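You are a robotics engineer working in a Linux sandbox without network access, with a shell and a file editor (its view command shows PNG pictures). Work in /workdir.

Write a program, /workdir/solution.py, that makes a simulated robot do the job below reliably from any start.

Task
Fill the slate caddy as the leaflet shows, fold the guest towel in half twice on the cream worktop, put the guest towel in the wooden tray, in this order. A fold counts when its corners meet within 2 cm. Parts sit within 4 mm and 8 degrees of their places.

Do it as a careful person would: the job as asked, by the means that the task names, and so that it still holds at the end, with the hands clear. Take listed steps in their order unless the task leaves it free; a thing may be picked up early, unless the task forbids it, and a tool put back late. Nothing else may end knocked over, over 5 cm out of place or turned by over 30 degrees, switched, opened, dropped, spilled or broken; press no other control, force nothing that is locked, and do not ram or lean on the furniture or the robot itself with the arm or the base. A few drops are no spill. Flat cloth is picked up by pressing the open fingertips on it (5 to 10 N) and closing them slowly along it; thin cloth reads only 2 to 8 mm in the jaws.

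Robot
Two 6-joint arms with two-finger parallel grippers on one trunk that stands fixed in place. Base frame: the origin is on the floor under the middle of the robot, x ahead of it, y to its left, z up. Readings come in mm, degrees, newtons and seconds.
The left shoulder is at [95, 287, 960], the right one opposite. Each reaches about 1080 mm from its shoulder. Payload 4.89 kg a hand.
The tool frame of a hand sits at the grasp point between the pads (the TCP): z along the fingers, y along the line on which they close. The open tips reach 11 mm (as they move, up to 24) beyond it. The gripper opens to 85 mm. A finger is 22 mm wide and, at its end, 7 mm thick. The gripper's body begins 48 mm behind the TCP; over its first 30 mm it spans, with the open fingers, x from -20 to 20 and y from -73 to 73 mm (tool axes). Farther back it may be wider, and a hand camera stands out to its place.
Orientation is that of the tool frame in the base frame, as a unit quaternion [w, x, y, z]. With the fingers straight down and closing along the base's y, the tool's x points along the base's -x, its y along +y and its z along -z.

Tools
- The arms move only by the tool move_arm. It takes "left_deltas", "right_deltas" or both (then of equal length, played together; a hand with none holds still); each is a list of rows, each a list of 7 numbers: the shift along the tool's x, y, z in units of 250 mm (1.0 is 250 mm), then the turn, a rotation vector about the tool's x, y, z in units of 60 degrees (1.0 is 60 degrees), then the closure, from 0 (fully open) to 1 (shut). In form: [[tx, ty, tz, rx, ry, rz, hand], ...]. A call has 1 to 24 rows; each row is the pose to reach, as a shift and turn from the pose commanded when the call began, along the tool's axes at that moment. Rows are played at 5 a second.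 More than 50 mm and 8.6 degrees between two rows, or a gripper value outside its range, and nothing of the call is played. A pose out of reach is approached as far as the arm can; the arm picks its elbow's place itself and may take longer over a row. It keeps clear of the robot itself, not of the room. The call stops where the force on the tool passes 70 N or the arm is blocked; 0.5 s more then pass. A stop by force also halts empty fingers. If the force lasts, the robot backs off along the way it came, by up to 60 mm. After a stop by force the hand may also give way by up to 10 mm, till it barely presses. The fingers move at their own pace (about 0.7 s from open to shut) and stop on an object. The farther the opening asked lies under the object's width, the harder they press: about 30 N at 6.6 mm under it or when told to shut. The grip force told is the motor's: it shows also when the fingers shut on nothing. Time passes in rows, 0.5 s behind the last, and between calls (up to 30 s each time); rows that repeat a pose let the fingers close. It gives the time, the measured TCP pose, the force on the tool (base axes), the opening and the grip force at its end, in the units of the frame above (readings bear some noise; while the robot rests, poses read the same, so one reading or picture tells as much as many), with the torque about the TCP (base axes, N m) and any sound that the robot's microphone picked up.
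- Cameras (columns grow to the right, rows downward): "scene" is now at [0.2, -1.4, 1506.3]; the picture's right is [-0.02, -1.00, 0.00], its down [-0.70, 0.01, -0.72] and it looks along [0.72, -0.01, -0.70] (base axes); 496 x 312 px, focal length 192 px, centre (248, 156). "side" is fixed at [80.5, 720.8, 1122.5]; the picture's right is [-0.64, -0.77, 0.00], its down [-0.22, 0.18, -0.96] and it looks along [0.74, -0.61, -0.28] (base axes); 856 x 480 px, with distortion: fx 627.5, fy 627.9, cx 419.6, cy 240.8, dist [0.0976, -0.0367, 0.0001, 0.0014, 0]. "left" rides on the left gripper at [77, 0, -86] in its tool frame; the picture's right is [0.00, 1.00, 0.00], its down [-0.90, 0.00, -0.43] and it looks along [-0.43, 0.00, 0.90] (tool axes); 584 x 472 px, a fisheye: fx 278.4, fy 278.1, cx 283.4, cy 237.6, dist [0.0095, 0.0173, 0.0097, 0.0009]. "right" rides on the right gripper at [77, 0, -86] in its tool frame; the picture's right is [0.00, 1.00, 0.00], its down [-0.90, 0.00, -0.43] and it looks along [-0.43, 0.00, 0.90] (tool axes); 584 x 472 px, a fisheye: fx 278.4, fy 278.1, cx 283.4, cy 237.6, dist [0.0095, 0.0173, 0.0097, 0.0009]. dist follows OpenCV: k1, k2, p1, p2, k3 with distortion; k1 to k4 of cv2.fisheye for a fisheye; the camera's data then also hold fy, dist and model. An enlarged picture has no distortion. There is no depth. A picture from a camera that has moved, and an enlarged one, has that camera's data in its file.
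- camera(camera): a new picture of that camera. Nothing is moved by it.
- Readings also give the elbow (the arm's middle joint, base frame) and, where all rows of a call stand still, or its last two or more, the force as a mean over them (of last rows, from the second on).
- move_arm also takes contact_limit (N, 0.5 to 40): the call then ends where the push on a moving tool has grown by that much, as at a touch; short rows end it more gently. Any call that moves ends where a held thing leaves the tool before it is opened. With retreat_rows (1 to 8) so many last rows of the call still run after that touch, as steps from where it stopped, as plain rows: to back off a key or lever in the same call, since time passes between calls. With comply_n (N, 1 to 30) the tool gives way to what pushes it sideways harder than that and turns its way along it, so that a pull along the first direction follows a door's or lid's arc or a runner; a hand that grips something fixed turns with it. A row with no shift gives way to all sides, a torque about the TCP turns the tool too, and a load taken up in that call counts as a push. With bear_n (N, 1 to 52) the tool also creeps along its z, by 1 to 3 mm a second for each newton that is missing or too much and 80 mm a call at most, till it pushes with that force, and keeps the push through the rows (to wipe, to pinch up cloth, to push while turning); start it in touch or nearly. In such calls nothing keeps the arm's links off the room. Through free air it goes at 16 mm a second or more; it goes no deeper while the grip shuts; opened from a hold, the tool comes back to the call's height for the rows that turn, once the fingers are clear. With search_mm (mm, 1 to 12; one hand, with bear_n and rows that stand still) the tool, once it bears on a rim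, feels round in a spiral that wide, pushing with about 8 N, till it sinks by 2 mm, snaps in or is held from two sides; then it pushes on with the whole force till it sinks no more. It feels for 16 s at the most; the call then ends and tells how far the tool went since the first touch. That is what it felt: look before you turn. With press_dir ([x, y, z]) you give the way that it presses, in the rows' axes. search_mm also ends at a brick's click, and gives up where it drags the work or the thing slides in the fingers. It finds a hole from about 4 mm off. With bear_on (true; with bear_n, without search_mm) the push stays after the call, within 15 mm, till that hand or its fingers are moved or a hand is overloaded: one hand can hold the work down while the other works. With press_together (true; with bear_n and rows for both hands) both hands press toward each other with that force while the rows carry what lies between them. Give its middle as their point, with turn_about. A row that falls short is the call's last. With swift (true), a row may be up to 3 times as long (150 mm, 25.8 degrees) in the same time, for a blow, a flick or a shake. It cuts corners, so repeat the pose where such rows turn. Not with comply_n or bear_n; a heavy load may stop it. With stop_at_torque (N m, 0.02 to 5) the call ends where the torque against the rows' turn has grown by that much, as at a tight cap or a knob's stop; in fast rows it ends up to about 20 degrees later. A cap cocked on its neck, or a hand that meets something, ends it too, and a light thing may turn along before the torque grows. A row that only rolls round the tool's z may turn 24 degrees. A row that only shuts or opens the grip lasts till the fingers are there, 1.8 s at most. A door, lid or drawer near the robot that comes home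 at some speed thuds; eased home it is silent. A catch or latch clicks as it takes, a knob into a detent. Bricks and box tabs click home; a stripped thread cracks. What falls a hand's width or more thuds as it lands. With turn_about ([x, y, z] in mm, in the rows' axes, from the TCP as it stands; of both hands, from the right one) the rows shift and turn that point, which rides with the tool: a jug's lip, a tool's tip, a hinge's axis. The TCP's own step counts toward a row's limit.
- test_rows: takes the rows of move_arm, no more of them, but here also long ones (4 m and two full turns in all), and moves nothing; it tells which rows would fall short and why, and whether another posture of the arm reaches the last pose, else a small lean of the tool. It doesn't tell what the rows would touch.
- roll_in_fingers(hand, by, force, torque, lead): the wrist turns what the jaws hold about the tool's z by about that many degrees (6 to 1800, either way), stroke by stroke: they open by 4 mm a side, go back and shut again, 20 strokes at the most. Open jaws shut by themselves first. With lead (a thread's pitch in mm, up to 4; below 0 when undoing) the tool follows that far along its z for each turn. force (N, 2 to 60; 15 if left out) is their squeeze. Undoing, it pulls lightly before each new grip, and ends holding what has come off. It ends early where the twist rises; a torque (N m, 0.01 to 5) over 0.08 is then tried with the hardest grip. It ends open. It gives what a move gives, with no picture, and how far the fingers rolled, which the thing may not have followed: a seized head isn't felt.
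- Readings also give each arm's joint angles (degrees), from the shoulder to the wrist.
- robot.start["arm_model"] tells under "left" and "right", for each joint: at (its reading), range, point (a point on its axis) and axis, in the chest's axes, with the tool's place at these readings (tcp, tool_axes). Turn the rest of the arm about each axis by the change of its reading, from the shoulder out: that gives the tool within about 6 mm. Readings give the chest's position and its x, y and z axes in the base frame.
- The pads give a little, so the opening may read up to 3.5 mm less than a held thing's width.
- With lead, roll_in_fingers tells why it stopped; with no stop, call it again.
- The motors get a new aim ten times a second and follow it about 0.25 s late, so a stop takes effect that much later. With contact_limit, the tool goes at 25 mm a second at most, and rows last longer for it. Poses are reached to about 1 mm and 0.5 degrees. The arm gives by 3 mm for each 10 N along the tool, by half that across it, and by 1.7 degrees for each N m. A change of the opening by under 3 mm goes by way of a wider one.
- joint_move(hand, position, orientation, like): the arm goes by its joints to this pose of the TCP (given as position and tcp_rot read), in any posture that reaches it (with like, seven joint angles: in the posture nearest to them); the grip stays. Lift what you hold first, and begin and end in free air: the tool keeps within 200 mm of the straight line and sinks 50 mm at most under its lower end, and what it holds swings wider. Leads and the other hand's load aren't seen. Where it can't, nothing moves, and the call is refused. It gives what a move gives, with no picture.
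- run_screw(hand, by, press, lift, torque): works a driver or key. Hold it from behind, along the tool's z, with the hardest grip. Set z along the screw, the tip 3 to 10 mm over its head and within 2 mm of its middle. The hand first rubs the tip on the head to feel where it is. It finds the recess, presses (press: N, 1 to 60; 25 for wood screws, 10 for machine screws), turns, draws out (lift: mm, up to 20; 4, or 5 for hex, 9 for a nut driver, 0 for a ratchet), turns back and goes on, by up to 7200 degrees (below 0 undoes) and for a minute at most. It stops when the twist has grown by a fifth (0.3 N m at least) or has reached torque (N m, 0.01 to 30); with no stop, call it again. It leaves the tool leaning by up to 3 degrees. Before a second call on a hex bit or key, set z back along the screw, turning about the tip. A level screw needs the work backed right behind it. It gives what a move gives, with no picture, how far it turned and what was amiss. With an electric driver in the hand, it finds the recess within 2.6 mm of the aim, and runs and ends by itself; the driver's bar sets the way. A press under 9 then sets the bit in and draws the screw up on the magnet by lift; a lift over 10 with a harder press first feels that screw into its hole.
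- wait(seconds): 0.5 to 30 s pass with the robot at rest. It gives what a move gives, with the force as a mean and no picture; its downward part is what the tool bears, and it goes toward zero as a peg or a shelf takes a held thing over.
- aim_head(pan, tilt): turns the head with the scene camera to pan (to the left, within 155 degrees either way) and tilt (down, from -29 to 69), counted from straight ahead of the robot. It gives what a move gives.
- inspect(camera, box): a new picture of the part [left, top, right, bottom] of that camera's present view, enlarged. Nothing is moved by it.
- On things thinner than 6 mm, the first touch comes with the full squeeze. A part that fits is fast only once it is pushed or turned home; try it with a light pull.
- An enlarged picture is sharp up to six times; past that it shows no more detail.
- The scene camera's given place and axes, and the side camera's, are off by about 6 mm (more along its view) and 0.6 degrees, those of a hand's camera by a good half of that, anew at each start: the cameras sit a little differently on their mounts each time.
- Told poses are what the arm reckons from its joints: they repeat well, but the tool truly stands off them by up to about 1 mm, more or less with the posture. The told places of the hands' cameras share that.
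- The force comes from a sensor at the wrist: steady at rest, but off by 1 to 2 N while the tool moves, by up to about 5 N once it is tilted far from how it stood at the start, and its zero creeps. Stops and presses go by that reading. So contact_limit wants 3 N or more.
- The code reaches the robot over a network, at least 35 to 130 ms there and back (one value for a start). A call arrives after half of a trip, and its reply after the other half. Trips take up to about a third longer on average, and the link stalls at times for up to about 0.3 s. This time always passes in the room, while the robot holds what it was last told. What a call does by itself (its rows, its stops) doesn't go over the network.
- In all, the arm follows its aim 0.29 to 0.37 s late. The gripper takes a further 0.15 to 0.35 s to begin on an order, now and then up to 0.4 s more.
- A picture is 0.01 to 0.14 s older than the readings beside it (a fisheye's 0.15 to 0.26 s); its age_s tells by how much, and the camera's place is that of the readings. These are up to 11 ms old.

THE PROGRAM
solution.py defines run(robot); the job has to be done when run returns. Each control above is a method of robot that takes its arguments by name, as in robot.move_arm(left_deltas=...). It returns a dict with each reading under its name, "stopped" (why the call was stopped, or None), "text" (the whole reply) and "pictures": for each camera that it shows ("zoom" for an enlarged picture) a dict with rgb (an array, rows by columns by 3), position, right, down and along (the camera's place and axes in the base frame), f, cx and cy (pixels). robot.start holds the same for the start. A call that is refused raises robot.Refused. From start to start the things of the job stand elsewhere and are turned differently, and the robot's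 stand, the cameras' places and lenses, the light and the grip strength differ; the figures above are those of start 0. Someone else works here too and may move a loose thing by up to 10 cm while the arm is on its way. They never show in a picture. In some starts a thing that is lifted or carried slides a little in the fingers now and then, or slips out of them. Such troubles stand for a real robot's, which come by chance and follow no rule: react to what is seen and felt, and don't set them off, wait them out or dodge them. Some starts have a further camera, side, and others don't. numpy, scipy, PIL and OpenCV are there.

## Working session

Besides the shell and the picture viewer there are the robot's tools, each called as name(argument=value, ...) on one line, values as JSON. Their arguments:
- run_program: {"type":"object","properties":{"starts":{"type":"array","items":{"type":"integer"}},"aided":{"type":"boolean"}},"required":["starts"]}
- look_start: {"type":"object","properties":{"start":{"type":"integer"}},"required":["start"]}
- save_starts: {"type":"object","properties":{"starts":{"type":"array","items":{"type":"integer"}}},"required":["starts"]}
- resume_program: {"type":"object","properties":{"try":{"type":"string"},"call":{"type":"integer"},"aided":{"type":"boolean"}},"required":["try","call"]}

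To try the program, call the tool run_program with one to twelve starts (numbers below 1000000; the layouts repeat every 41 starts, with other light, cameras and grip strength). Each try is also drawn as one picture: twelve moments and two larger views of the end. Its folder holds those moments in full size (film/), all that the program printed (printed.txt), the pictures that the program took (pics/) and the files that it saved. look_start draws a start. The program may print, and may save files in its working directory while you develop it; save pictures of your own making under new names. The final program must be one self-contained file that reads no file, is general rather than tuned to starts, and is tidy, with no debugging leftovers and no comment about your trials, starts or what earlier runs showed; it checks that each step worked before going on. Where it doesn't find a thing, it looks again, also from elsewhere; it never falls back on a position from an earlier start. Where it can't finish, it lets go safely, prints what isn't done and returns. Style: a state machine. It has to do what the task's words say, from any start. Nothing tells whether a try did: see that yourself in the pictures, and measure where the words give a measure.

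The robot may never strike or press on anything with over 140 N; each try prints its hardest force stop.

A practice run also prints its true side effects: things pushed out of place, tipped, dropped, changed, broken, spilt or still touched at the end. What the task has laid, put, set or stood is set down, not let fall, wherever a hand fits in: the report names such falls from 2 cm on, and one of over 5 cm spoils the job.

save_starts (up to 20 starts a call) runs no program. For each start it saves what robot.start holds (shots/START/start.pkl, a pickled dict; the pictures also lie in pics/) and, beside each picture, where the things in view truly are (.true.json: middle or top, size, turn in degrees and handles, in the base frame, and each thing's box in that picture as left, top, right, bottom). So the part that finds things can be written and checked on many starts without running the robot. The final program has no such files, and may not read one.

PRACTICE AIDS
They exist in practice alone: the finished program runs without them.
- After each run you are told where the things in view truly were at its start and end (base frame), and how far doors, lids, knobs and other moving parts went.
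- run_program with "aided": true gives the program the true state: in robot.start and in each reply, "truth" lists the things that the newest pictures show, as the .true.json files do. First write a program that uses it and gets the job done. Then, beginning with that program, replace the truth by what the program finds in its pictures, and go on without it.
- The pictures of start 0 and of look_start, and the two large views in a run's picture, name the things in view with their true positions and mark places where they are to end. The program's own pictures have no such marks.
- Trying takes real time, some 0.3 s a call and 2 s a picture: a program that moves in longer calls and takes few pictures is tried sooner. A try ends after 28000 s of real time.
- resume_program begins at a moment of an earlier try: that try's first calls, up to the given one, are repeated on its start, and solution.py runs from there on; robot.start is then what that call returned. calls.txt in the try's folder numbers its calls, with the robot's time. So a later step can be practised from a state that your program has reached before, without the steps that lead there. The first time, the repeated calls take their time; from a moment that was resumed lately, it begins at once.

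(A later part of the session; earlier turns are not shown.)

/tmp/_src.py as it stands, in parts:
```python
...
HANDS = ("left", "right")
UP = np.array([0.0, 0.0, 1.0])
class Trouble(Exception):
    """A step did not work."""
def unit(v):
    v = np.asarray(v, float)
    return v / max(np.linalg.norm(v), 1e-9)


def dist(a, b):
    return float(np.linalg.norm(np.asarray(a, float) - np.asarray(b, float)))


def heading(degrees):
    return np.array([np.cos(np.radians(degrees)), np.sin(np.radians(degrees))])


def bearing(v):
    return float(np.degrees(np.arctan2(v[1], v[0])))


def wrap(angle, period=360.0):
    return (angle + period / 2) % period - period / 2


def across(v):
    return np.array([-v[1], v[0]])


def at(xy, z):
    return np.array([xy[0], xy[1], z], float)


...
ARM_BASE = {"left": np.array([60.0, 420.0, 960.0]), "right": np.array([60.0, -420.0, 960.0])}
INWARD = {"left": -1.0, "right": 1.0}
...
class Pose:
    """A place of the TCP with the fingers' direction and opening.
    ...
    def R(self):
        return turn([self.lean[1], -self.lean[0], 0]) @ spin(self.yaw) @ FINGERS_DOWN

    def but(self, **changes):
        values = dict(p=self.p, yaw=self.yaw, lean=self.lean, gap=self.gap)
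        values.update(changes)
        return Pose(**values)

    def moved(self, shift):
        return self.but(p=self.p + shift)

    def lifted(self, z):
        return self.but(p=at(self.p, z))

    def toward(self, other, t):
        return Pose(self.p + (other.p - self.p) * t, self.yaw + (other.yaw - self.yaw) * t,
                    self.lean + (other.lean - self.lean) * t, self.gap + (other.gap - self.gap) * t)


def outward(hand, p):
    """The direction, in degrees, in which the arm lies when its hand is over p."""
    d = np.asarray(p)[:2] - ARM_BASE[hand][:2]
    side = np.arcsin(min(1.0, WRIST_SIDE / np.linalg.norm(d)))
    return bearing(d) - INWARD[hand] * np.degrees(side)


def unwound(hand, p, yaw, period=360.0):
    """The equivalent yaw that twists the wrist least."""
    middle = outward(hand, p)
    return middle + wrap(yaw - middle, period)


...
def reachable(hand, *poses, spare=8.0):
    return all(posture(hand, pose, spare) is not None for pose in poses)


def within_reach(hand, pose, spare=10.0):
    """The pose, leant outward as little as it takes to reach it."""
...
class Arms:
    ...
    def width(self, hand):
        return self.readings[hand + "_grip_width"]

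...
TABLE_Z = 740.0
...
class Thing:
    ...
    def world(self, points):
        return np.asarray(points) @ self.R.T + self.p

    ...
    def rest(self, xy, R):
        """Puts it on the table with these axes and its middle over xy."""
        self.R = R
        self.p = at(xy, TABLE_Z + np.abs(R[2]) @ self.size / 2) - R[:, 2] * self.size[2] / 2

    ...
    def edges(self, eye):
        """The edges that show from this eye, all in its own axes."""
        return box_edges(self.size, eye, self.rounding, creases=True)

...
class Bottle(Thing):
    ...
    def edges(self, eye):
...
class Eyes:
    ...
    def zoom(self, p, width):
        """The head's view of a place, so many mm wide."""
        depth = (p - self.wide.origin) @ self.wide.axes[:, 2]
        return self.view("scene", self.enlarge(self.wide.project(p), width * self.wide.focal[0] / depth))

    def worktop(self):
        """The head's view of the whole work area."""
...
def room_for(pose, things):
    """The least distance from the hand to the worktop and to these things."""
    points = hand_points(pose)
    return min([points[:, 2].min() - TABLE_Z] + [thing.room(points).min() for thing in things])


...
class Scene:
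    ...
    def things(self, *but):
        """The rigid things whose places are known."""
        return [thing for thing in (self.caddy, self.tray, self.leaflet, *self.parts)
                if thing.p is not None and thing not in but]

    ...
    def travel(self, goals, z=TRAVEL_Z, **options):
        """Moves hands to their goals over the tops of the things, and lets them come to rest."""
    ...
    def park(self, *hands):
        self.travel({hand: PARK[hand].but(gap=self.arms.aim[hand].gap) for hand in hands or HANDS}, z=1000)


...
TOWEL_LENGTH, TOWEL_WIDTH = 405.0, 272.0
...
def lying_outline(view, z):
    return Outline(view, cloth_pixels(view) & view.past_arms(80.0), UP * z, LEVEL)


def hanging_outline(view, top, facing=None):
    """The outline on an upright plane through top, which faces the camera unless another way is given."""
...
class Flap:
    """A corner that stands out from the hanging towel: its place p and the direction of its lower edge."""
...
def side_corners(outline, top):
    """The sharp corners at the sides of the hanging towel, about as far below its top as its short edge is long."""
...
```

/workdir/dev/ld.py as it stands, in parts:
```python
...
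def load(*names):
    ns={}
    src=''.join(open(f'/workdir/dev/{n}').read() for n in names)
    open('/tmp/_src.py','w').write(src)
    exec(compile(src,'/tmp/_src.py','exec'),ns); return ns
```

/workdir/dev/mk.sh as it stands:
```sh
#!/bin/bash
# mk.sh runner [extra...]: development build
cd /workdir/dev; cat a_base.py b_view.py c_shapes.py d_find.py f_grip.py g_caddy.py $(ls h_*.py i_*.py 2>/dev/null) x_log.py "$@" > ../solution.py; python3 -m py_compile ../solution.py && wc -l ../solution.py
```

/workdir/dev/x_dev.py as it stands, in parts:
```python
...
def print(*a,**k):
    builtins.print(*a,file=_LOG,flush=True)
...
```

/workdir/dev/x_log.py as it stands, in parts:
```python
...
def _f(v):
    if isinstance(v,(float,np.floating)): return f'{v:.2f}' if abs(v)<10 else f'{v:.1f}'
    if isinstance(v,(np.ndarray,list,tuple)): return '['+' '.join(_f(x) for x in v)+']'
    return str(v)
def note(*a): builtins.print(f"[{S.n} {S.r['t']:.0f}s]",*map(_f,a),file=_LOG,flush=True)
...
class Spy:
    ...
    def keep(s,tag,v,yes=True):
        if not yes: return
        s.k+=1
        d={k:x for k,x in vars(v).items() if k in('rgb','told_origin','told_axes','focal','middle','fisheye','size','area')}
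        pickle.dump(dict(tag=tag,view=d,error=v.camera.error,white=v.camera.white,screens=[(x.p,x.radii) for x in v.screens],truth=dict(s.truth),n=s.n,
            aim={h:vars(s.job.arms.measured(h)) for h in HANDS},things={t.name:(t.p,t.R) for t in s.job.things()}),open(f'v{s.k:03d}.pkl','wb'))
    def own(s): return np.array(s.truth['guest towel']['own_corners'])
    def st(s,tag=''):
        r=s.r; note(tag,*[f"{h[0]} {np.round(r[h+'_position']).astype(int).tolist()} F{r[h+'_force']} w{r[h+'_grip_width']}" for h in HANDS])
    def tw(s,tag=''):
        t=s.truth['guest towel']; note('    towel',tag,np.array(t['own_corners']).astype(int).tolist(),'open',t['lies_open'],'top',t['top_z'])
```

```bash
cd /workdir; cat > dev/h_spread.py <<'E'


# ----------------------------------------------------------------------------
# States: picking the towel up and spreading it between the hands
# ----------------------------------------------------------------------------

HANG_Z, SPREAD_Z = 1255.0, 1190.0
OTHER = {"left": "right", "right": "left"}


class Spreading(Filling):
    """One hand lets the towel hang from a corner, and the other takes the next corner along the short edge.

    A corner that was pinched from the worktop lies rolled in the fingers, so it is let go and taken anew in the air.
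    """

    holder, flap, ears = "right", None, None
    pinched, was_folded, failed_pinches, hand_overs = True, False, (), 0

    @property
    def front(self):
        return self.worktop.front

    @property
    def free_strip(self):
        """The right and the left bound of the bare worktop between the tray and the caddy."""
        corners = np.array([(-0.5, -0.5, 0), (-0.5, 0.5, 0), (0.5, -0.5, 0), (0.5, 0.5, 0)])
        return (self.tray.world(corners * self.tray.size)[:, 1].max(),
                self.caddy.world(corners * self.caddy.size)[:, 1].min())

    @property
    def fold_y(self):
        right, left = self.free_strip
        return min(right + TOWEL_WIDTH / 2 + 45, (right + left) / 2)

    def has_cloth(self, *hands):
        return all(self.arms.aim[hand].gap == 0 and self.arms.width(hand) > 1.2 for hand in hands)

    def move(self, goals, **options):
        stopped = self.arms.move(goals, **options)
        if stopped:
            raise Trouble(stopped)

    def set_gap(self, gap, *hands):
        self.arms.move({hand: self.arms.aim[hand].but(gap=gap) for hand in hands})

    def pinch(self, hand, pose, press, rows):
        """Presses the open fingers on the cloth under the pose and shuts them along it."""
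        arms = self.arms
        arms.move({hand: pose.lifted(TABLE_Z + 8)}, contact_limit=4)
        arms.move({hand: arms.aim[hand].but(gap=0)}, rows=rows, bear_n=press,
                  press_dir=(arms.aim[hand].R.T @ -UP).tolist())
        S.st('pinch') #dev

    def pinch_pose(self, tip):
        """The hand and its pose over a tip: it closes across a heap's tip, but across one edge of a folded towel."""
        if self.was_folded:
            along, inward = sorted(tip.edges, key=lambda edge: abs(edge[1]))
            p, closing, gap = tip.p + 32 * along + 9 * inward, across(along), 30
        else:
            p, closing, gap = tip.p + 14 * tip.inward, across(tip.inward), 50
        hand = "right" if dist(p[:2], ARM_BASE["right"][:2]) < 50 + dist(p[:2], ARM_BASE["left"][:2]) else "left"
        pose = Pose(at(p, TABLE_Z + 10), unwound(hand, p, bearing(closing) - 90, 180), gap=gap)
        return hand, within_reach(hand, pose).lifted(800)

    def pick_towel(self):
        """Pinches the towel at the free tip that is nearest to the right arm."""
        self.park()
        view = self.eyes.worktop()
        outline = lying_outline(view, TABLE_Z + 10)
        S.keep('heap',view); S.tw('heap') #dev
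        tips = [outline.tip(index, 30) for index in outline.tips(30, 135)]
        tips = [tip for tip in tips if tip.p[0] > self.front - 30 and room_for(self.pinch_pose(tip)[1], self.things()) > 3]
        if not tips:
            raise Trouble("the towel has no tip that can be pinched")
        tip = min(tips, key=lambda tip: dist(tip.p[:2], ARM_BASE["right"][:2]) + 2 * tip.angle
                  + 500 * sum(dist(tip.p, spot) < 40 for spot in self.failed_pinches))
        hand, pose = self.pinch_pose(tip)
        self.travel({hand: within_reach(hand, pose.lifted(880))})
        view = self.eyes.hand(hand)
        outline = lying_outline(view, TABLE_Z + 10)
        S.keep('heap close',view) #dev
        close = min((outline.tip(index, 30) for index in outline.tips(30, 150)),
                    key=lambda other: dist(other.p, tip.p), default=None)
        note('tip',tip.p,tip.angle,close and (close.p,close.angle),'nearest true',min(dist(c[:2],(close or tip).p[:2]) for c in S.own())) #dev
        self.failed_pinches += (tip.p,)
        if close is None or dist(close.p, tip.p) > 35 or self.pinch_pose(close)[0] != hand:
            return self.pick_towel
        pose = self.pinch_pose(close)[1]
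        pose = pose.but(yaw=self.arms.aim[hand].yaw + wrap(pose.yaw - self.arms.aim[hand].yaw, 180))
        self.move({hand: [pose.lifted(850), pose]})
        self.pinch(hand, pose, 7, 3)
        self.move({hand: self.arms.aim[hand].moved(UP * 40)}, step=20)
        if not self.has_cloth(hand):
            self.set_gap(50, hand)
            return self.pick_towel
        self.holder, self.pinched, self.was_folded, self.failed_pinches, self.hand_overs = hand, True, False, (), 0
        return self.raise_towel

    def hanging_pose(self, hand, yaw):
        right, left = self.free_strip
        p = np.array([self.front + 70, min(left - 90, 0 if hand == "left" else max(right + 60, -150)), HANG_Z])
        return within_reach(hand, Pose(p, outward(hand, p), gap=0)).but(yaw=yaw)

    def raise_towel(self):
        hand, now = self.holder, self.arms.aim[self.holder]
        top = self.hanging_pose(hand, now.yaw)
        middle = within_reach(hand, now.toward(top, 0.5).lifted(1030))
        self.move({hand: [middle, top.but(yaw=outward(hand, top.p) + np.copysign(100, now.yaw))]}, step=35)
        return self.seek_flap

    def watching_pose(self, z):
        """The free hand's pose from which its camera looks level at the hanging towel."""
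        way = 20 * INWARD[OTHER[self.holder]]
        return Pose(at(self.arms.aim[self.holder].p[:2] - 190 * heading(way), z), way, 76 * heading(way))

    def sight_flap(self):
        """Looks at the hanging towel from two heights. Returns the corner next to the held one if it stands out."""
        free, top = OTHER[self.holder], self.arms.aim[self.holder].p
        heights = sorted((HANG_Z - 150, HANG_Z - 290), key=lambda z: abs(z - self.arms.aim[free].p[2]))
        eyes, corners = [], []
        for z in heights:
            if dist(self.arms.aim[free].p, self.watching_pose(z).p) > 5:
                self.move({free: self.watching_pose(z)}, hold=2)
            view = self.eyes.hand(free)
            eyes.append(view.origin)
            corners.append(side_corners(hanging_outline(view, top), top))
            S.keep('hang',view); S.nb(self,view,corners[-1]) #dev
            if not corners[-1]:
                return None
        flaps = [Flap(eyes, (a, b)) for a in corners[0] for b in corners[1]]
        for f in flaps: note('   flap',f.p-top,'d',dist(f.p,top),'doubt',f.doubt,'dir',bearing(f.edge),'slope',np.degrees(np.arcsin(f.edge[2])),'err',S.near(f.p)) #dev
        return max((flap for flap in flaps if flap.doubt < 14 and top[2] - flap.p[2] > 180 and dist(flap.p, top) < 275),
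                   key=lambda flap: flap.p[2], default=None)

    def flap_pose(self, flap):
        """The free hand's pose with its fingers round the flap, and the angle by which the flap is turned from them."""
        free, choices = OTHER[self.holder], []
        for way in np.arange(0, 106, 5) * INWARD[free]:
            pose = Pose(flap.p + 12 * UP, way, 66 * heading(way), gap=46)
            pose = pose.moved(-2 * pose.R[:, 2])
            if reachable(free, pose, pose.moved(-90 * pose.R[:, 2])):
                choices.append((pose, wrap(bearing(flap.edge) - way)))
        return min(choices, key=lambda choice: abs(choice[1]), default=(None, 180.0))

    def turn_towel(self, yaw):
        """Turns the holding hand to this yaw, if its wrist allows it, and lets the towel come to rest."""
        hand, now = self.holder, self.arms.aim[self.holder]
        pose = self.hanging_pose(hand, unwound(hand, now.p, yaw))
        if not reachable(hand, pose):
            return False
        self.move({hand: pose}, rows=int(abs(pose.yaw - now.yaw) / 6) + 2, hold=7)
        return True

    def seek_flap(self):
        """Turns the towel step by step till the next corner stands out toward the free hand."""
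        hand, free = self.holder, OTHER[self.holder]
        self.move({free: self.watching_pose(HANG_Z - 150)}, hold=2)
        first = self.arms.aim[hand].yaw
        step = np.copysign(28, outward(hand, self.arms.aim[hand].p) - first)
        for yaw in first + step * np.arange(13):
            for _ in range(3):
                if not self.turn_towel(yaw):
                    break
                if not self.has_cloth(hand):
                    return self.drop_towel
                self.flap = self.sight_flap()
                if self.flap is None:
                    break
                off = self.flap_pose(self.flap)[1]
                if abs(off) < 15:
                    return self.take_flap
                yaw -= off + np.copysign(5, off)
        return self.drop_towel

    def take_flap(self):
        """Closes the free hand on the flap and brings both hands to one height, with the short edge slack between them."""
        free, axis = OTHER[self.holder], self.arms.aim[self.holder].p
        pose, now = self.flap_pose(self.flap)[0], self.arms.aim[free]
        before = pose.moved(-90 * pose.R[:, 2])
        detour = now.toward(before, 0.5)
        detour = detour.but(p=at(axis[:2] + 215 * unit((detour.p - axis)[:2]), detour.p[2]))
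        self.move({free: [detour, before]})
        self.move({free: pose}, step=30)
        self.set_gap(0, free)
        S.snap(); note('TAKE way',pose.yaw,'w',self.arms.width(free),'corner in tool',S.near(self.arms.aim[free].p,self.arms.aim[free].R)) #dev
        if not self.has_cloth(free):
            self.move({free: [pose, before, detour]})
            self.turn_towel(self.arms.aim[self.holder].yaw + 20)
            return self.seek_flap
        self.holder = free
        if self.pinched:
            return self.hand_over
        return self.stretch_towel

    def spread_pose(self, hand, p):
        """The pose at which the hand holds its corner with the towel hanging across the robot's view."""
        return within_reach(hand, Pose(p, 90 * INWARD[hand], gap=0))

    def hand_over(self):
        """Lets the towel hang from the newer grip; the older one lets its corner go where it will stand out."""
        new, old = self.holder, OTHER[self.holder]
        way = 80 * INWARD[old]
        top, now = self.hanging_pose(new, way + 180 * INWARD[new]), self.arms.aim[old]
        aside = at(-heading(way), 0)
        level = within_reach(old, now.but(p=top.p + 190 * aside - 65 * UP, lean=(0, 0), yaw=way))
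        low = Pose(top.p + 110 * aside - 215 * UP, way, 62 * heading(way), gap=0)
        self.move({new: [top.lifted(SPREAD_Z), top], old: [level, low]}, step=25, hold=3)
        self.set_gap(46, old)
        self.move({old: low.but(gap=46).moved(-90 * low.R[:, 2])}, step=30)
        self.pinched, self.hand_overs = False, self.hand_overs + 1
        S.snap(); S.tw('handed over') #dev
        return self.seek_flap if self.hand_overs < 4 else self.drop_towel

    def stretch_towel(self):
        """Draws the short edge taut, checks that the towel hangs flat, and measures how its corners lie in the fingers."""
        arms, x, y = self.arms, self.front + 60, self.fold_y
        self.move({hand: self.spread_pose(hand, [x, y - 95 * INWARD[hand], SPREAD_Z]) for hand in HANDS}, step=25, hold=3)
        for hand in HANDS:
            half = 115 if hand == "left" else 170
            if arms.move({hand: self.spread_pose(hand, [x, y - half * INWARD[hand], SPREAD_Z])}, contact_limit=3):
                break
        span = dist(arms.aim["left"].p, arms.aim["right"].p)
        S.st('stretched %.0f'%span) #dev
        if not self.has_cloth(*HANDS):
            return self.drop_towel
        if span < 225:
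            return self.hand_over
        self.move({hand: self.spread_pose(hand, [x, y - (span / 2 - 3) * INWARD[hand], SPREAD_Z]) for hand in HANDS},
                  step=15, hold=5)
        top = np.array([x, y, SPREAD_Z])
        view = self.eyes.zoom(top - 150 * UP, 720)
        S.keep('spread',view); S.tw('spread'); note('ears',[S.near(arms.aim[h].p) for h in HANDS]) #dev
        return self.lay_towel

    def drop_towel(self):
        """Lays the towel down, drawing it out so that its lowest corner stays free, and lets go."""
        arms = self.arms
        holding = [hand for hand in (self.holder, OTHER[self.holder]) if self.has_cloth(hand)]
        for hand in HANDS:
            if hand not in holding[:1]:
                self.set_gap(50, hand)
                self.move({hand: arms.aim[hand].moved(-70 * arms.aim[hand].R[:, 2] * (arms.aim[hand].p[2] < 1150))})
                self.park(hand)
        for hand in holding[:1]:
            right, left = self.free_strip
            spots = ((90, right + 110, 1230), (110, right + 130, 1150), (250, left - 110, 880), (170, left - 110, 790))
            self.move({hand: [within_reach(hand, Pose([self.front + x, y, z], outward(hand, (self.front + x, y)), gap=0))
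                              for x, y, z in spots]}, step=25)
            self.set_gap(60, hand)
        return self.pick_towel
E
cat >> dev/x_log.py <<'E'
    def snap(s): s.camera(camera='scene')
    def near(s,p,R=np.eye(3)):
        C=s.own(); k=np.argmin(np.linalg.norm(C-p,axis=1)); return f"c{k}"+_f(np.round((C[k]-p)@R).astype(int))
    def nb(s,J,view,corners):
        H=J.arms.aim[J.holder]; C=s.own(); k=np.argmin(np.linalg.norm(C-H.p,axis=1)); B=C[3-k]; d=B-H.p
        e=[np.linalg.norm(np.cross(unit(c.p-view.origin),B-view.origin)) for c in corners]
        note(f'  look yaw {H.yaw:.0f} holds c{k}@{dist(C[k],H.p):.0f} B r{np.hypot(*d[:2]):.0f} az{bearing(d):.0f} dz{d[2]:.0f}',*[f"{'B' if x<15 else 'x'}(e{x:.0f} d{H.p[2]-c.p[2]:.0f} a{c.angle:.0f} s{np.degrees(np.arcsin(c.edges[:,2].min())):.0f})" for x,c in zip(e,corners)])
E
cat > dev/r_towel.py <<'E'

STOP='lay_towel'
def run(robot):
    global S
    S=Spy(robot); J=Spreading(S); S.job=J
    J.choose_part=J.pick_towel; J.read_leaflet=J.note_parts=lambda v:None
    if not hasattr(J,STOP): setattr(J,STOP,None)
    state=J.survey
    for _ in range(26):
        if not state or state.__name__==STOP: break
        note('STATE',state.__name__)
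        try: state=state()
        except Exception: note('EXC',traceback.format_exc()); break
    note('end',time.time()-S.t0)
E
python3 - <<'E'
import json,glob
for s in (0,1):
    T={t['name']:t for t in json.load(open(f'/workdir/shots/{s}/pics/000_scene.true.json'))['things']}
E
grep -n "own_corners\|towel \[\[" runs/011_start16/log.txt | tail -8; dev/mk.sh r_towel.py
```

```text
28:    towel [[622, 76, 844], [661, 119, 1256], [740, 32, 1036], [713, 83, 763]] open 0.14 top 1256.0 
30:    towel [[645, 58, 844], [657, 115, 1256], [771, 87, 1036], [720, 115, 763]] open 0.14 top 1256.0 
32:    towel [[619, 141, 844], [672, 118, 1256], [634, 12, 1034], [658, 61, 762]] open 0.13 top 1256.0 
34:    towel [[633, 147, 842], [672, 118, 1256], [638, 21, 1034], [645, 83, 762]] open 0.12 top 1256.0 
37:    towel [[648, 200, 760], [665, 190, 1177], [666, -86, 1170], [679, -72, 755]] open 0.05 top 1177.0 
39:    towel [[623, 195, 743], [865, 188, 972], [866, -83, 964], [628, -79, 743]] open 0.6 top 972.0 
41:    towel [[621, 196, 743], [646, 196, 770], [645, -75, 764], [624, -80, 743]] open 0.52 top 770.0 
43:    towel [[621, 196, 743], [630, 198, 750], [629, -75, 752], [625, -79, 743]] open 0.52 top 761.0 
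1966 ../solution.py
```

```bash
cd /workdir; cat > /tmp/lay.py <<'E'
import json,glob,numpy as np
o=[]
for s in range(41):
    T={}
    for f in glob.glob(f'/workdir/shots/{s}/pics/*.true.json'):
        for t in json.load(open(f))['things']: T[t['name']]=t
    tr=T['towel tray']['top']; c=T['slate caddy']
    a=np.radians(c['yaw']); pts=np.array([[i*30,j*135] for i in(-1,1) for j in (-1,1)])@np.array([[np.cos(a),np.sin(a)],[-np.sin(a),np.cos(a)]])+c['centre'][:2]
    py=min(t['centre'][1] for n,t in T.items() if n.startswith('mini') or n in('guest soap','dental kit'))
    o.append(f"{s}:({tr[0]:.0f},{tr[1]:.0f}) g{pts[:,1].min()-tr[1]-95:.0f} p{py-tr[1]-95:.0f}")
print('; '.join(o))
E
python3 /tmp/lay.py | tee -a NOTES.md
```

```text
0:(820,-335) g504 p383; 1:(770,-435) g363 p589; 2:(820,-335) g435 p556; 3:(770,-435) g365 p494; 4:(770,-335) g430 p616; 5:(770,-285) g368 p505; 6:(820,-335) g477 p423; 7:(770,-285) g457 p379; 8:(770,-335) g388 p403; 9:(770,-335) g434 p557; 10:(770,-335) g384 p601; 11:(820,-435) g406 p598; 12:(820,-335) g394 p567; 13:(770,-235) g453 p335; 14:(770,-435) g393 p547; 15:(770,-435) g377 p597; 16:(770,-235) g424 p601; 17:(770,-235) g369 p524; 18:(770,-435) g421 p574; 19:(770,-385) g367 p589; 20:(770,-435) g494 p449; 21:(820,-335) g421 p590; 22:(770,-435) g396 p637; 23:(770,-235) g453 p613; 24:(770,-435) g383 p549; 25:(770,-435) g471 p348; 26:(770,-435) g392 p526; 27:(770,-435) g515 p403; 28:(770,-335) g374 p564; 29:(770,-435) g410 p520; 30:(770,-435) g446 p643; 31:(770,-435) g469 p311; 32:(770,-435) g482 p443; 33:(820,-385) g498 p360; 34:(770,-235) g499 p378; 35:(770,-335) g485 p375; 36:(770,-285) g398 p530; 37:(770,-435) g510 p386; 38:(770,-435) g388 p583; 39:(770,-435) g375 p512; 40:(770,-285) g395 p645
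```

run_program(starts=[0,1,3,4,5,9,11,12,16,17,22,23], aided=true)

```text
start 0: the program ran to its end; ended at 198 s after 109 calls; force stops 0; side effects: hk towel is still touched; picture: runs/026_start0/film.png
truly, at the start (base frame, mm): slate caddy middle [807.0, 306.0, 753.0], turned -85.0 degrees; mini shampoo middle [830.0, 526.0, 780.0], turned 172.0 degrees; mini conditioner middle [709.0, 460.0, 780.0], turned 136.0 degrees; mini lotion middle [757.0, 576.0, 780.0], turned -74.0 degrees; mini shower gel middle [936.0, 408.0, 780.0], turned 3.0 degrees; guest soap middle [857.0, 432.0, 770.0], turned -27.0 degrees; dental kit middle [928.0, 143.0, 782.0], turned -108.0 degrees; guest towel middle [853.0, -72.0, 762.0], its own corners [[858.0, 17.0, 743.0], [818.0, -114.0, 743.0], [831.0, -202.0, 752.0], [909.0, -4.0, 744.0]], 25% lying open; cream worktop top [1005.0, 0.0, 740.0], turned -90.0 degrees; towel tray top [820.0, -335.0, 746.0], turned -90.0 degrees
truly, at the end (base frame, mm): slate caddy middle [807.0, 306.0, 753.0], turned -85.0 degrees; mini shampoo middle [830.0, 526.0, 780.0], turned 172.0 degrees; mini conditioner middle [709.0, 460.0, 780.0], turned 136.0 degrees; mini lotion middle [757.0, 576.0, 780.0], turned -74.0 degrees; mini shower gel middle [936.0, 408.0, 780.0], turned 3.0 degrees; guest soap middle [857.0, 432.0, 770.0], turned -27.0 degrees; dental kit middle [928.0, 143.0, 782.0], turned -108.0 degrees; guest towel middle [706.0, -50.0, 968.0], its own corners [[726.0, 94.0, 770.0], [706.0, 72.0, 1183.0], [706.0, -193.0, 1173.0], [706.0, -177.0, 758.0]], 6% lying open; cream worktop top [1005.0, 0.0, 740.0], turned -90.0 degrees; towel tray top [820.0, -335.0, 746.0], turned -90.0 degrees

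start 1: the program ran to its end; ended at 235 s after 141 calls; force stops 0; side effects: hk towel is still touched; picture: runs/026_start1/film.png
truly, at the start (base frame, mm): slate caddy middle [806.0, 118.0, 753.0], turned -121.0 degrees; mini shampoo middle [987.0, 254.0, 780.0], turned -167.0 degrees; mini conditioner middle [769.0, 449.0, 780.0], turned -142.0 degrees; mini lotion middle [816.0, 281.0, 780.0], turned -163.0 degrees; mini shower gel middle [779.0, 388.0, 780.0], turned 164.0 degrees; guest soap middle [922.0, 249.0, 770.0], turned -172.0 degrees; dental kit middle [704.0, 403.0, 782.0], turned 63.0 degrees; guest towel middle [768.0, -175.0, 762.0], its own corners [[797.0, -95.0, 743.0], [720.0, -204.0, 743.0], [708.0, -289.0, 745.0], [840.0, -131.0, 744.0]], 26% lying open; cream worktop top [955.0, -100.0, 740.0], turned -90.0 degrees; towel tray top [770.0, -435.0, 746.0], turned -90.0 degrees
truly, at the end (base frame, mm): slate caddy middle [806.0, 118.0, 753.0], turned -121.0 degrees; mini shampoo middle [987.0, 254.0, 780.0], turned -167.0 degrees; mini conditioner middle [769.0, 449.0, 780.0], turned -142.0 degrees; mini lotion middle [816.0, 281.0, 780.0], turned -163.0 degrees; mini shower gel middle [779.0, 388.0, 780.0], turned 164.0 degrees; guest soap middle [922.0, 249.0, 770.0], turned -172.0 degrees; dental kit middle [704.0, 403.0, 782.0], turned 63.0 degrees; guest towel middle [660.0, -145.0, 978.0], its own corners [[650.0, -163.0, 743.0], [544.0, -148.0, 1010.0], [668.0, -153.0, 1245.0], [704.0, -94.0, 843.0]], 11% lying open; cream worktop top [955.0, -100.0, 740.0], turned -90.0 degrees; towel tray top [770.0, -435.0, 746.0], turned -90.0 degrees

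start 3: the program ran to its end; ended at 115 s after 63 calls; force stops 0; side effects: hk towel is still touched; picture: runs/026_start3/film.png
truly, at the start (base frame, mm): slate caddy middle [844.0, 64.0, 753.0], turned -94.0 degrees; mini shampoo middle [722.0, 154.0, 780.0], turned 134.0 degrees; mini conditioner middle [760.0, 229.0, 780.0], turned 160.0 degrees; mini lotion middle [665.0, 252.0, 780.0], turned 143.0 degrees; mini shower gel middle [649.0, 387.0, 780.0], turned -124.0 degrees; guest soap middle [948.0, 362.0, 770.0], turned -130.0 degrees; dental kit middle [742.0, 360.0, 782.0], turned -39.0 degrees; guest towel middle [829.0, -149.0, 762.0], its own corners [[830.0, -58.0, 743.0], [794.0, -192.0, 743.0], [808.0, -278.0, 748.0], [888.0, -78.0, 744.0]], 26% lying open; cream worktop top [955.0, -100.0, 740.0], turned -90.0 degrees; towel tray top [770.0, -435.0, 746.0], turned -90.0 degrees; wooden tray middle [770.0, -435.0, 751.0], turned -90.0 degrees
truly, at the end (base frame, mm): slate caddy middle [844.0, 64.0, 753.0], turned -94.0 degrees; mini shampoo middle [722.0, 154.0, 780.0], turned 134.0 degrees; mini conditioner middle [760.0, 229.0, 780.0], turned 160.0 degrees; mini lotion middle [665.0, 252.0, 780.0], turned 143.0 degrees; mini shower gel middle [649.0, 387.0, 780.0], turned -124.0 degrees; guest soap middle [948.0, 362.0, 770.0], turned -130.0 degrees; dental kit middle [742.0, 360.0, 782.0], turned -39.0 degrees; guest towel middle [637.0, -125.0, 1005.0], its own corners [[597.0, -103.0, 767.0], [643.0, -179.0, 1013.0], [670.0, -153.0, 1250.0], [652.0, -199.0, 868.0]], 10% lying open; cream worktop top [955.0, -100.0, 740.0], turned -90.0 degrees; towel tray top [770.0, -435.0, 746.0], turned -90.0 degrees

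start 4: the program ran to its end; ended at 172 s after 103 calls; force stops 0; side effects: hk towel is still touched; picture: runs/026_start4/film.png
truly, at the start (base frame, mm): slate caddy middle [760.0, 241.0, 753.0], turned -99.0 degrees; mini shampoo middle [743.0, 537.0, 780.0], turned 57.0 degrees; mini conditioner middle [727.0, 596.0, 780.0], turned -145.0 degrees; mini lotion middle [920.0, 449.0, 780.0], turned -66.0 degrees; mini shower gel middle [785.0, 404.0, 780.0], turned -120.0 degrees; guest soap middle [699.0, 376.0, 770.0], turned -136.0 degrees; dental kit middle [857.0, 388.0, 782.0], turned -133.0 degrees; guest towel middle [797.0, 33.0, 761.0], its own corners [[800.0, 125.0, 743.0], [758.0, -7.0, 743.0], [785.0, -109.0, 763.0], [862.0, 99.0, 744.0]], 27% lying open; cream worktop top [955.0, 0.0, 740.0], turned -90.0 degrees; towel tray top [770.0, -335.0, 746.0], turned -90.0 degrees; wooden tray middle [770.0, -335.0, 751.0], turned -90.0 degrees
truly, at the end (base frame, mm): slate caddy middle [760.0, 241.0, 753.0], turned -99.0 degrees; mini shampoo middle [743.0, 537.0, 780.0], turned 57.0 degrees; mini conditioner middle [727.0, 596.0, 780.0], turned -145.0 degrees; mini lotion middle [920.0, 449.0, 780.0], turned -66.0 degrees; mini shower gel middle [785.0, 404.0, 780.0], turned -120.0 degrees; guest soap middle [699.0, 376.0, 770.0], turned -136.0 degrees; dental kit middle [857.0, 388.0, 782.0], turned -133.0 degrees; guest towel middle [668.0, -59.0, 999.0], its own corners [[612.0, 80.0, 849.0], [656.0, 71.0, 1178.0], [656.0, -191.0, 1189.0], [675.0, -156.0, 776.0]], 11% lying open; cream worktop top [955.0, 0.0, 740.0], turned -90.0 degrees; towel tray top [770.0, -335.0, 746.0], turned -90.0 degrees

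start 5: the program ran to its end; ended at 161 s after 97 calls; force stops 0; side effects: hk towel is still touched; picture: runs/026_start5/film.png
truly, at the start (base frame, mm): slate caddy middle [815.0, 215.0, 753.0], turned 87.0 degrees; mini shampoo middle [722.0, 499.0, 780.0], turned -5.0 degrees; mini conditioner middle [652.0, 340.0, 780.0], turned 126.0 degrees; mini lotion middle [906.0, 527.0, 780.0], turned 138.0 degrees; mini shower gel middle [798.0, 444.0, 780.0], turned 70.0 degrees; guest soap middle [810.0, 387.0, 770.0], turned 37.0 degrees; dental kit middle [714.0, 315.0, 782.0], turned 58.0 degrees; guest towel middle [790.0, -9.0, 762.0], its own corners [[831.0, 74.0, 743.0], [738.0, -29.0, 743.0], [711.0, -116.0, 752.0], [871.0, 23.0, 744.0]], 26% lying open; cream worktop top [955.0, 50.0, 740.0], turned -90.0 degrees; towel tray top [770.0, -285.0, 746.0], turned -90.0 degrees; wooden tray middle [770.0, -285.0, 751.0], turned -90.0 degrees; leaflet middle [1078.0, 267.0, 873.0], turned -92.0 degrees
truly, at the end (base frame, mm): slate caddy middle [815.0, 215.0, 753.0], turned 87.0 degrees; mini shampoo middle [722.0, 499.0, 780.0], turned -5.0 degrees; mini conditioner middle [652.0, 340.0, 780.0], turned 126.0 degrees; mini lotion middle [906.0, 527.0, 780.0], turned 138.0 degrees; mini shower gel middle [798.0, 444.0, 780.0], turned 70.0 degrees; guest soap middle [810.0, 387.0, 770.0], turned 37.0 degrees; dental kit middle [714.0, 315.0, 782.0], turned 58.0 degrees; guest towel middle [656.0, -15.0, 972.0], its own corners [[654.0, 117.0, 759.0], [656.0, 128.0, 1177.0], [656.0, -148.0, 1183.0], [671.0, -150.0, 774.0]], 6% lying open; cream worktop top [955.0, 50.0, 740.0], turned -90.0 degrees; towel tray top [770.0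, -285.0, 746.0], turned -90.0 degrees

start 9: the program ran to its end; ended at 404 s after 230 calls; force stops 0; side effects: hk towel is still touched; picture: runs/026_start9/film.png
truly, at the start (base frame, mm): slate caddy middle [778.0, 229.0, 753.0], turned 88.0 degrees; mini shampoo middle [940.0, 436.0, 780.0], turned 70.0 degrees; mini conditioner middle [693.0, 522.0, 780.0], turned -79.0 degrees; mini lotion middle [776.0, 335.0, 780.0], turned -47.0 degrees; mini shower gel middle [834.0, 493.0, 780.0], turned 15.0 degrees; guest soap middle [670.0, 443.0, 770.0], turned -32.0 degrees; dental kit middle [681.0, 317.0, 782.0], turned 142.0 degrees; guest towel middle [789.0, -63.0, 761.0], its own corners [[842.0, 8.0, 743.0], [734.0, -73.0, 743.0], [695.0, -152.0, 749.0], [874.0, -42.0, 744.0]], 26% lying open; cream worktop top [955.0, 0.0, 740.0], turned -90.0 degrees; towel tray top [770.0, -335.0, 746.0], turned -90.0 degrees; wooden tray middle [770.0, -335.0, 751.0], turned -90.0 degrees
truly, at the end (base frame, mm): slate caddy middle [778.0, 229.0, 753.0], turned 88.0 degrees; mini shampoo middle [940.0, 436.0, 780.0], turned 70.0 degrees; mini conditioner middle [693.0, 522.0, 780.0], turned -79.0 degrees; mini lotion middle [776.0, 335.0, 780.0], turned -47.0 degrees; mini shower gel middle [834.0, 493.0, 780.0], turned 15.0 degrees; guest soap middle [670.0, 443.0, 770.0], turned -32.0 degrees; dental kit middle [681.0, 317.0, 782.0], turned 142.0 degrees; guest towel middle [656.0, -12.0, 1027.0], its own corners [[597.0, -33.0, 987.0], [605.0, 15.0, 804.0], [722.0, -59.0, 905.0], [698.0, -14.0, 1191.0]], 14% lying open; cream worktop top [955.0, 0.0, 740.0], turned -90.0 degrees; towel tray top [770.0, -335.0, 746.0],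 turned -90.0 degrees

start 11: the program ran to its end; ended at 112 s after 66 calls; force stops 0; side effects: hk towel is still touched; picture: runs/026_start11/film.png
truly, at the start (base frame, mm): slate caddy middle [874.0, 134.0, 753.0], turned 73.0 degrees; mini shampoo middle [969.0, 391.0, 780.0], turned -163.0 degrees; mini conditioner middle [714.0, 283.0, 780.0], turned -98.0 degrees; mini lotion middle [826.0, 435.0, 780.0], turned -119.0 degrees; mini shower gel middle [832.0, 258.0, 780.0], turned -31.0 degrees; guest soap middle [914.0, 276.0, 770.0], turned -2.0 degrees; dental kit middle [818.0, 347.0, 782.0], turned -152.0 degrees; guest towel middle [805.0, -170.0, 762.0], its own corners [[823.0, -87.0, 743.0], [763.0, -207.0, 743.0], [763.0, -294.0, 750.0], [872.0, -113.0, 744.0]], 26% lying open; cream worktop top [1005.0, -100.0, 740.0], turned -90.0 degrees; towel tray top [820.0, -435.0, 746.0], turned -90.0 degrees
truly, at the end (base frame, mm): slate caddy middle [874.0, 134.0, 753.0], turned 73.0 degrees; mini shampoo middle [969.0, 391.0, 780.0], turned -163.0 degrees; mini conditioner middle [714.0, 283.0, 780.0], turned -98.0 degrees; mini lotion middle [826.0, 435.0, 780.0], turned -119.0 degrees; mini shower gel middle [832.0, 258.0, 780.0], turned -31.0 degrees; guest soap middle [914.0, 276.0, 770.0], turned -2.0 degrees; dental kit middle [818.0, 347.0, 782.0], turned -152.0 degrees; guest towel middle [706.0, -160.0, 972.0], its own corners [[705.0, -25.0, 764.0], [706.0, -21.0, 1180.0], [705.0, -297.0, 1181.0], [721.0, -289.0, 767.0]], 5% lying open; cream worktop top [1005.0, -100.0, 740.0], turned -90.0 degrees; towel tray top [820.0, -435.0, 746.0], turned -90.0 degrees

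start 12: the program ran to its end; ended at 598 s after 319 calls; force stops 0; side effects: hk towel is still touched; picture: runs/026_start12/film.png
truly, at the start (base frame, mm): slate caddy middle [858.0, 205.0, 753.0], turned -99.0 degrees; mini shampoo middle [760.0, 488.0, 780.0], turned 178.0 degrees; mini conditioner middle [944.0, 458.0, 780.0], turned -61.0 degrees; mini lotion middle [870.0, 465.0, 780.0], turned -77.0 degrees; mini shower gel middle [734.0, 406.0, 780.0], turned 39.0 degrees; guest soap middle [753.0, 327.0, 770.0], turned -96.0 degrees; dental kit middle [863.0, 354.0, 782.0], turned -97.0 degrees; guest towel middle [788.0, -55.0, 762.0], its own corners [[807.0, 28.0, 743.0], [744.0, -89.0, 743.0], [740.0, -176.0, 748.0], [855.0, -1.0, 744.0]], 26% lying open; cream worktop top [1005.0, 0.0, 740.0], turned -90.0 degrees; towel tray top [820.0, -335.0, 746.0], turned -90.0 degrees; wooden tray middle [820.0, -335.0, 751.0], turned -90.0 degrees
truly, at the end (base frame, mm): slate caddy middle [858.0, 205.0, 753.0], turned -99.0 degrees; mini shampoo middle [760.0, 488.0, 780.0], turned 178.0 degrees; mini conditioner middle [944.0, 458.0, 780.0], turned -61.0 degrees; mini lotion middle [870.0, 465.0, 780.0], turned -77.0 degrees; mini shower gel middle [734.0, 406.0, 780.0], turned 39.0 degrees; guest soap middle [753.0, 327.0, 770.0], turned -96.0 degrees; dental kit middle [863.0, 354.0, 782.0], turned -97.0 degrees; guest towel middle [707.0, -70.0, 979.0], its own corners [[777.0, -165.0, 786.0], [706.0, -197.0, 1167.0], [705.0, 65.0, 1182.0], [708.0, 56.0, 770.0]], 7% lying open; cream worktop top [1005.0, 0.0, 740.0], turned -90.0 degrees; towel tray top [820.0, -335.0, 746.0], turned -90.0 degrees

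start 16: the program ran to its end; ended at 210 s after 119 calls; force stops 0; side effects: hk towel is still touched; picture: runs/026_start16/film.png
truly, at the start (base frame, mm): slate caddy middle [816.0, 335.0, 753.0], turned 81.0 degrees; mini shampoo middle [894.0, 641.0, 780.0], turned 41.0 degrees; mini conditioner middle [876.0, 531.0, 780.0], turned 113.0 degrees; mini lotion middle [700.0, 623.0, 780.0], turned -11.0 degrees; mini shower gel middle [620.0, 466.0, 780.0], turned -97.0 degrees; guest soap middle [764.0, 466.0, 770.0], turned 0.0 degrees; dental kit middle [820.0, 461.0, 782.0], turned -173.0 degrees; guest towel middle [773.0, 53.0, 762.0], its own corners [[802.0, 131.0, 743.0], [725.0, 24.0, 743.0], [711.0, -58.0, 746.0], [847.0, 100.0, 744.0]], 26% lying open; cream worktop top [955.0, 100.0, 740.0], turned -90.0 degrees; towel tray top [770.0, -235.0, 746.0], turned -90.0 degrees
truly, at the end (base frame, mm): slate caddy middle [816.0, 335.0, 753.0], turned 81.0 degrees; mini shampoo middle [894.0, 641.0, 780.0], turned 41.0 degrees; mini conditioner middle [876.0, 531.0, 780.0], turned 113.0 degrees; mini lotion middle [700.0, 623.0, 780.0], turned -11.0 degrees; mini shower gel middle [620.0, 466.0, 780.0], turned -97.0 degrees; guest soap middle [764.0, 466.0, 770.0], turned 0.0 degrees; dental kit middle [820.0, 461.0, 782.0], turned -173.0 degrees; guest towel middle [656.0, 34.0, 975.0], its own corners [[666.0, 166.0, 766.0], [656.0, 172.0, 1182.0], [656.0, -99.0, 1188.0], [661.0, -103.0, 773.0]], 6% lying open; cream worktop top [955.0, 100.0, 740.0], turned -90.0 degrees; towel tray top [770.0, -235.0, 746.0], turned -90.0 degrees

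start 17: the program ran to its end; ended at 156 s after 88 calls; force stops 0; side effects: hk towel is still touched; picture: runs/026_start17/film.png
truly, at the start (base frame, mm): slate caddy middle [776.0, 280.0, 753.0], turned -81.0 degrees; mini shampoo middle [743.0, 446.0, 780.0], turned 53.0 degrees; mini conditioner middle [756.0, 384.0, 780.0], turned 79.0 degrees; mini lotion middle [859.0, 509.0, 780.0], turned -7.0 degrees; mini shower gel middle [602.0, 499.0, 780.0], turned 117.0 degrees; guest soap middle [652.0, 644.0, 770.0], turned -176.0 degrees; dental kit middle [696.0, 395.0, 782.0], turned 173.0 degrees; guest towel middle [755.0, 42.0, 761.0], its own corners [[822.0, 104.0, 743.0], [702.0, 38.0, 743.0], [653.0, -35.0, 749.0], [854.0, 44.0, 743.0]], 26% lying open; cream worktop top [955.0, 100.0, 740.0], turned -90.0 degrees; towel tray top [770.0, -235.0, 746.0], turned -90.0 degrees; wooden tray middle [770.0, -235.0, 751.0], turned -90.0 degrees
truly, at the end (base frame, mm): slate caddy middle [776.0, 280.0, 753.0], turned -81.0 degrees; mini shampoo middle [743.0, 446.0, 780.0], turned 53.0 degrees; mini conditioner middle [756.0, 384.0, 780.0], turned 79.0 degrees; mini lotion middle [859.0, 509.0, 780.0], turned -7.0 degrees; mini shower gel middle [602.0, 499.0, 780.0], turned 117.0 degrees; guest soap middle [652.0, 644.0, 770.0], turned -176.0 degrees; dental kit middle [696.0, 395.0, 782.0], turned 173.0 degrees; guest towel middle [664.0, 43.0, 981.0], its own corners [[657.0, 187.0, 817.0], [655.0, 164.0, 1182.0], [656.0, -80.0, 1180.0], [710.0, -64.0, 769.0]], 13% lying open; cream worktop top [955.0, 100.0, 740.0], turned -90.0 degrees; towel tray top [770.0, -235.0, 746.0], turned -90.0 degrees

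start 22: the program ran to its end; ended at 142 s after 82 calls; force stops 0; side effects: hk towel is still touched; picture: runs/026_start22/film.png
truly, at the start (base frame, mm): slate caddy middle [849.0, 155.0, 753.0], turned 57.0 degrees; mini shampoo middle [787.0, 319.0, 780.0], turned 6.0 degrees; mini conditioner middle [783.0, 399.0, 780.0], turned -155.0 degrees; mini lotion middle [641.0, 297.0, 780.0], turned -75.0 degrees; mini shower gel middle [838.0, 455.0, 780.0], turned -163.0 degrees; guest soap middle [899.0, 460.0, 770.0], turned 171.0 degrees; dental kit middle [952.0, 342.0, 782.0], turned -152.0 degrees; guest towel middle [758.0, -118.0, 761.0], its own corners [[801.0, -34.0, 743.0], [706.0, -136.0, 743.0], [679.0, -221.0, 749.0], [843.0, -84.0, 744.0]], 26% lying open; cream worktop top [955.0, -100.0, 740.0], turned -90.0 degrees; towel tray top [770.0, -435.0, 746.0], turned -90.0 degrees
truly, at the end (base frame, mm): slate caddy middle [849.0, 155.0, 753.0], turned 57.0 degrees; mini shampoo middle [787.0, 319.0, 780.0], turned 6.0 degrees; mini conditioner middle [783.0, 399.0, 780.0], turned -155.0 degrees; mini lotion middle [641.0, 297.0, 780.0], turned -75.0 degrees; mini shower gel middle [838.0, 455.0, 780.0], turned -163.0 degrees; guest soap middle [899.0, 460.0, 770.0], turned 171.0 degrees; dental kit middle [952.0, 342.0, 782.0], turned -152.0 degrees; guest towel middle [640.0, -131.0, 1014.0], its own corners [[585.0, -127.0, 775.0], [699.0, -49.0, 1045.0], [666.0, -151.0, 1259.0], [649.0, -80.0, 876.0]], 11% lying open; cream worktop top [955.0, -100.0, 740.0], turned -90.0 degrees; towel tray top [770.0, -435.0, 746.0], turned -90.0 degrees

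start 23: the program ran to its end; ended at 247 s after 128 calls; force stops 0; side effects: hk towel is still touched; picture: runs/026_start23/film.png
truly, at the start (base frame, mm): slate caddy middle [770.0, 345.0, 753.0], turned 91.0 degrees; mini shampoo middle [957.0, 486.0, 780.0], turned -174.0 degrees; mini conditioner middle [938.0, 590.0, 780.0], turned -63.0 degrees; mini lotion middle [883.0, 534.0, 780.0], turned -157.0 degrees; mini shower gel middle [786.0, 521.0, 780.0], turned 117.0 degrees; guest soap middle [662.0, 473.0, 770.0], turned 41.0 degrees; dental kit middle [710.0, 585.0, 782.0], turned 98.0 degrees; guest towel middle [825.0, 24.0, 761.0], its own corners [[857.0, 104.0, 743.0], [779.0, -6.0, 743.0], [766.0, -93.0, 748.0], [902.0, 72.0, 743.0]], 26% lying open; cream worktop top [955.0, 100.0, 740.0], turned -90.0 degrees; towel tray top [770.0, -235.0, 746.0], turned -90.0 degrees; wooden tray middle [770.0, -235.0, 751.0], turned -90.0 degrees
truly, at the end (base frame, mm): slate caddy middle [770.0, 345.0, 753.0], turned 91.0 degrees; mini shampoo middle [957.0, 486.0, 780.0], turned -174.0 degrees; mini conditioner middle [938.0, 590.0, 780.0], turned -63.0 degrees; mini lotion middle [883.0, 534.0, 780.0], turned -157.0 degrees; mini shower gel middle [786.0, 521.0, 780.0], turned 117.0 degrees; guest soap middle [662.0, 473.0, 770.0], turned 41.0 degrees; dental kit middle [710.0, 585.0, 782.0], turned 98.0 degrees; guest towel middle [656.0, 41.0, 972.0], its own corners [[669.0, 178.0, 770.0], [656.0, 175.0, 1183.0], [656.0, -101.0, 1181.0], [672.0, -88.0, 765.0]], 6% lying open; cream worktop top [955.0, 100.0, 740.0], turned -90.0 degrees; towel tray top [770.0, -235.0, 746.0], turned -90.0 degrees
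```

```bash
cd /workdir; for s in 1 3 22; do echo == $s; tail -12 runs/026_start$s/log.txt | cut -c1-220; done; for s in 0 4 5 9 11 12 16 17 23; do echo == $s $(grep -c look runs/026_start$s/log.txt) looks; grep -E "TAKE|stretched|ears|drop_|STOP|Error|Trouble" runs/026_start$s/log.txt | sed -e 's/F\[[^]]*\]//g' -e 's/ corner in tool//' -e 's/^\[[0-9]* [0-9]*s\] //' | cut -c1-100 | tr '\n' ';'; echo; done
```

```text
== 1
               ~~~~~^^
  File "solution.py", line 1898, in drop_towel
    self.park(hand)
    ~~~~~~~~~^^^^^^
  File "solution.py", line 1150, in park
    self.travel({hand: PARK[hand].but(gap=self.arms.aim[hand].gap) for hand in hands or HANDS}, z=1000)
    ~~~~~~~~~~~^^^^^^^^^^^^^^^^^^^^^^^^^^^^^^^^^^^^^^^^^^^^^^^^^^^^^^^^^^^^^^^^^^^^^^^^^^^^^^^^^^^^^^^^
  File "solution.py", line 1147, in travel
    raise Trouble(stopped)
<run_path>.Trouble: stopped in row 13 (left hand): the arm was blocked (forearm on the robot's body); the commanded pose is now the measured one

[141 235s] end 703.7
== 3
    self.travel({hand: PARK[hand].but(gap=self.arms.aim[hand].gap) for hand in hands or HANDS}, z=1000)
    ~~~~~~~~~~~^^^^^^^^^^^^^^^^^^^^^^^^^^^^^^^^^^^^^^^^^^^^^^^^^^^^^^^^^^^^^^^^^^^^^^^^^^^^^^^^^^^^^^^^
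  File "solution.py", line 1145, in travel
    stopped = self.arms.move(ways, hold=2, **options)
  File "solution.py", line 277, in move
    return self.play({hand: poses + poses[-1:] * hold for hand, poses in played.items()}, **options)
           ~~~~~~~~~^^^^^^^^^^^^^^^^^^^^^^^^^^^^^^^^^^^^^^^^^^^^^^^^^^^^^^^^^^^^^^^^^^^^^^^^^^^^^^^^
  File "solution.py", line 258, in play
    raise Trouble("an arm fell short of its pose")
<run_path>.Trouble: an arm fell short of its pose

[63 115s] end 295.4
== 22
    self.travel({hand: PARK[hand].but(gap=self.arms.aim[hand].gap) for hand in hands or HANDS}, z=1000)
    ~~~~~~~~~~~^^^^^^^^^^^^^^^^^^^^^^^^^^^^^^^^^^^^^^^^^^^^^^^^^^^^^^^^^^^^^^^^^^^^^^^^^^^^^^^^^^^^^^^^
  File "solution.py", line 1145, in travel
    stopped = self.arms.move(ways, hold=2, **options)
  File "solution.py", line 277, in move
    return self.play({hand: poses + poses[-1:] * hold for hand, poses in played.items()}, **options)
           ~~~~~~~~~^^^^^^^^^^^^^^^^^^^^^^^^^^^^^^^^^^^^^^^^^^^^^^^^^^^^^^^^^^^^^^^^^^^^^^^^^^^^^^^^
  File "solution.py", line 258, in play
    raise Trouble("an arm fell short of its pose")
<run_path>.Trouble: an arm fell short of its pose

[82 142s] end 423.9
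== 0 27 looks
TAKE way -85.0 w 3.10 c1[9 0 6];TAKE way 75.0 w 2.70 c2[9 0 17];stretched 255 l [706, 56, 1190]  w2.7 r [706, -198, 1190]  w2.7;ears [c1[0 7 -7] c2[0 -10 -17]];
== 4 24 looks
TAKE way -50.0 w 2.90 c1[10 -1 13];TAKE way 70.0 w 2.90 c2[16 1 2];stretched 239 l [656, 53, 1190]  w2.3 r [656, -184, 1190]  w2.9;ears [c1[-1 15 -12] c2[-1 -15 -2]];
== 5 21 looks
TAKE way -70.0 w 3.00 c1[10 0 13];TAKE way 85.0 w 3.70 c2[13 1 6];stretched 263 l [656, 105, 1190]  w3.0 r [656, -156, 1189]  w3.7;ears [c1[0 8 -13] c2[0 -12 -7]];
== 9 75 looks
TAKE way -105.0 w 3.10 c1[10 0 5];STATE drop_towel;TAKE way -105.0 w 3.80 c3[-9 38 62];STATE drop_towel;  File "solution.py", line 1898, in drop_towel;    raise Trouble("an arm fell short of its pose");<run_path>.Trouble: an arm fell short of its pose;
== 11 7 looks
TAKE way -105.0 w 2.60 c1[10 0 10];TAKE way 85.0 w 2.30 c2[11 0 8];stretched 261 l [705, -45, 1190]  w2.3 r [706, -304, 1190]  w2.3;ears [c1[1 10 -10] c2[0 -12 -9]];
== 12 96 looks
STATE drop_towel;STATE drop_towel;TAKE way -60.0 w 0.00 c2[2 -59 40];TAKE way -55.0 w 0.00 c2[15 -57 10];TAKE way -60.0 w 0.00 c2[5 -48 29];TAKE way -55.0 w 2.90 c2[10 0 8];TAKE way 50.0 w 4.00 c1[18 -2 23];stretched 243 l [705, 55, 1190]  w2.9 r [706, -188, 1190]  w4.0;ears [c2[0 5 -8] c1[1 -19 -24]];
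== 16 31 looks
TAKE way -65.0 w 2.90 c1[11 0 7];TAKE way 85.0 w 2.90 c2[16 0 2];stretched 254 l [655, 154, 1190]  w2.9 r [655, -98, 1189]  w2.9;ears [c1[1 9 -8] c2[0 -16 -3]];
== 17 14 looks
TAKE way -105.0 w 3.20 c1[11 0 6];TAKE way 0.00 w 0.00 c2[13 -5 27];TAKE way 90.0 w 2.50 c2[10 0 10];stretched 229 l [655, 155, 1190]  w2.8 r [655, -72, 1190]  w2.5;ears [c1[0 12 -8] c2[1 -10 -10]];
== 23 36 looks
TAKE way -80.0 w 3.20 c1[9 0 5];TAKE way 60.0 w 2.40 c2[13 0 9];stretched 261 l [655, 154, 1190]  w2.9 r [656, -106, 1190]  w2.4;ears [c1[0 8 -6] c2[0 -14 -9]];
```

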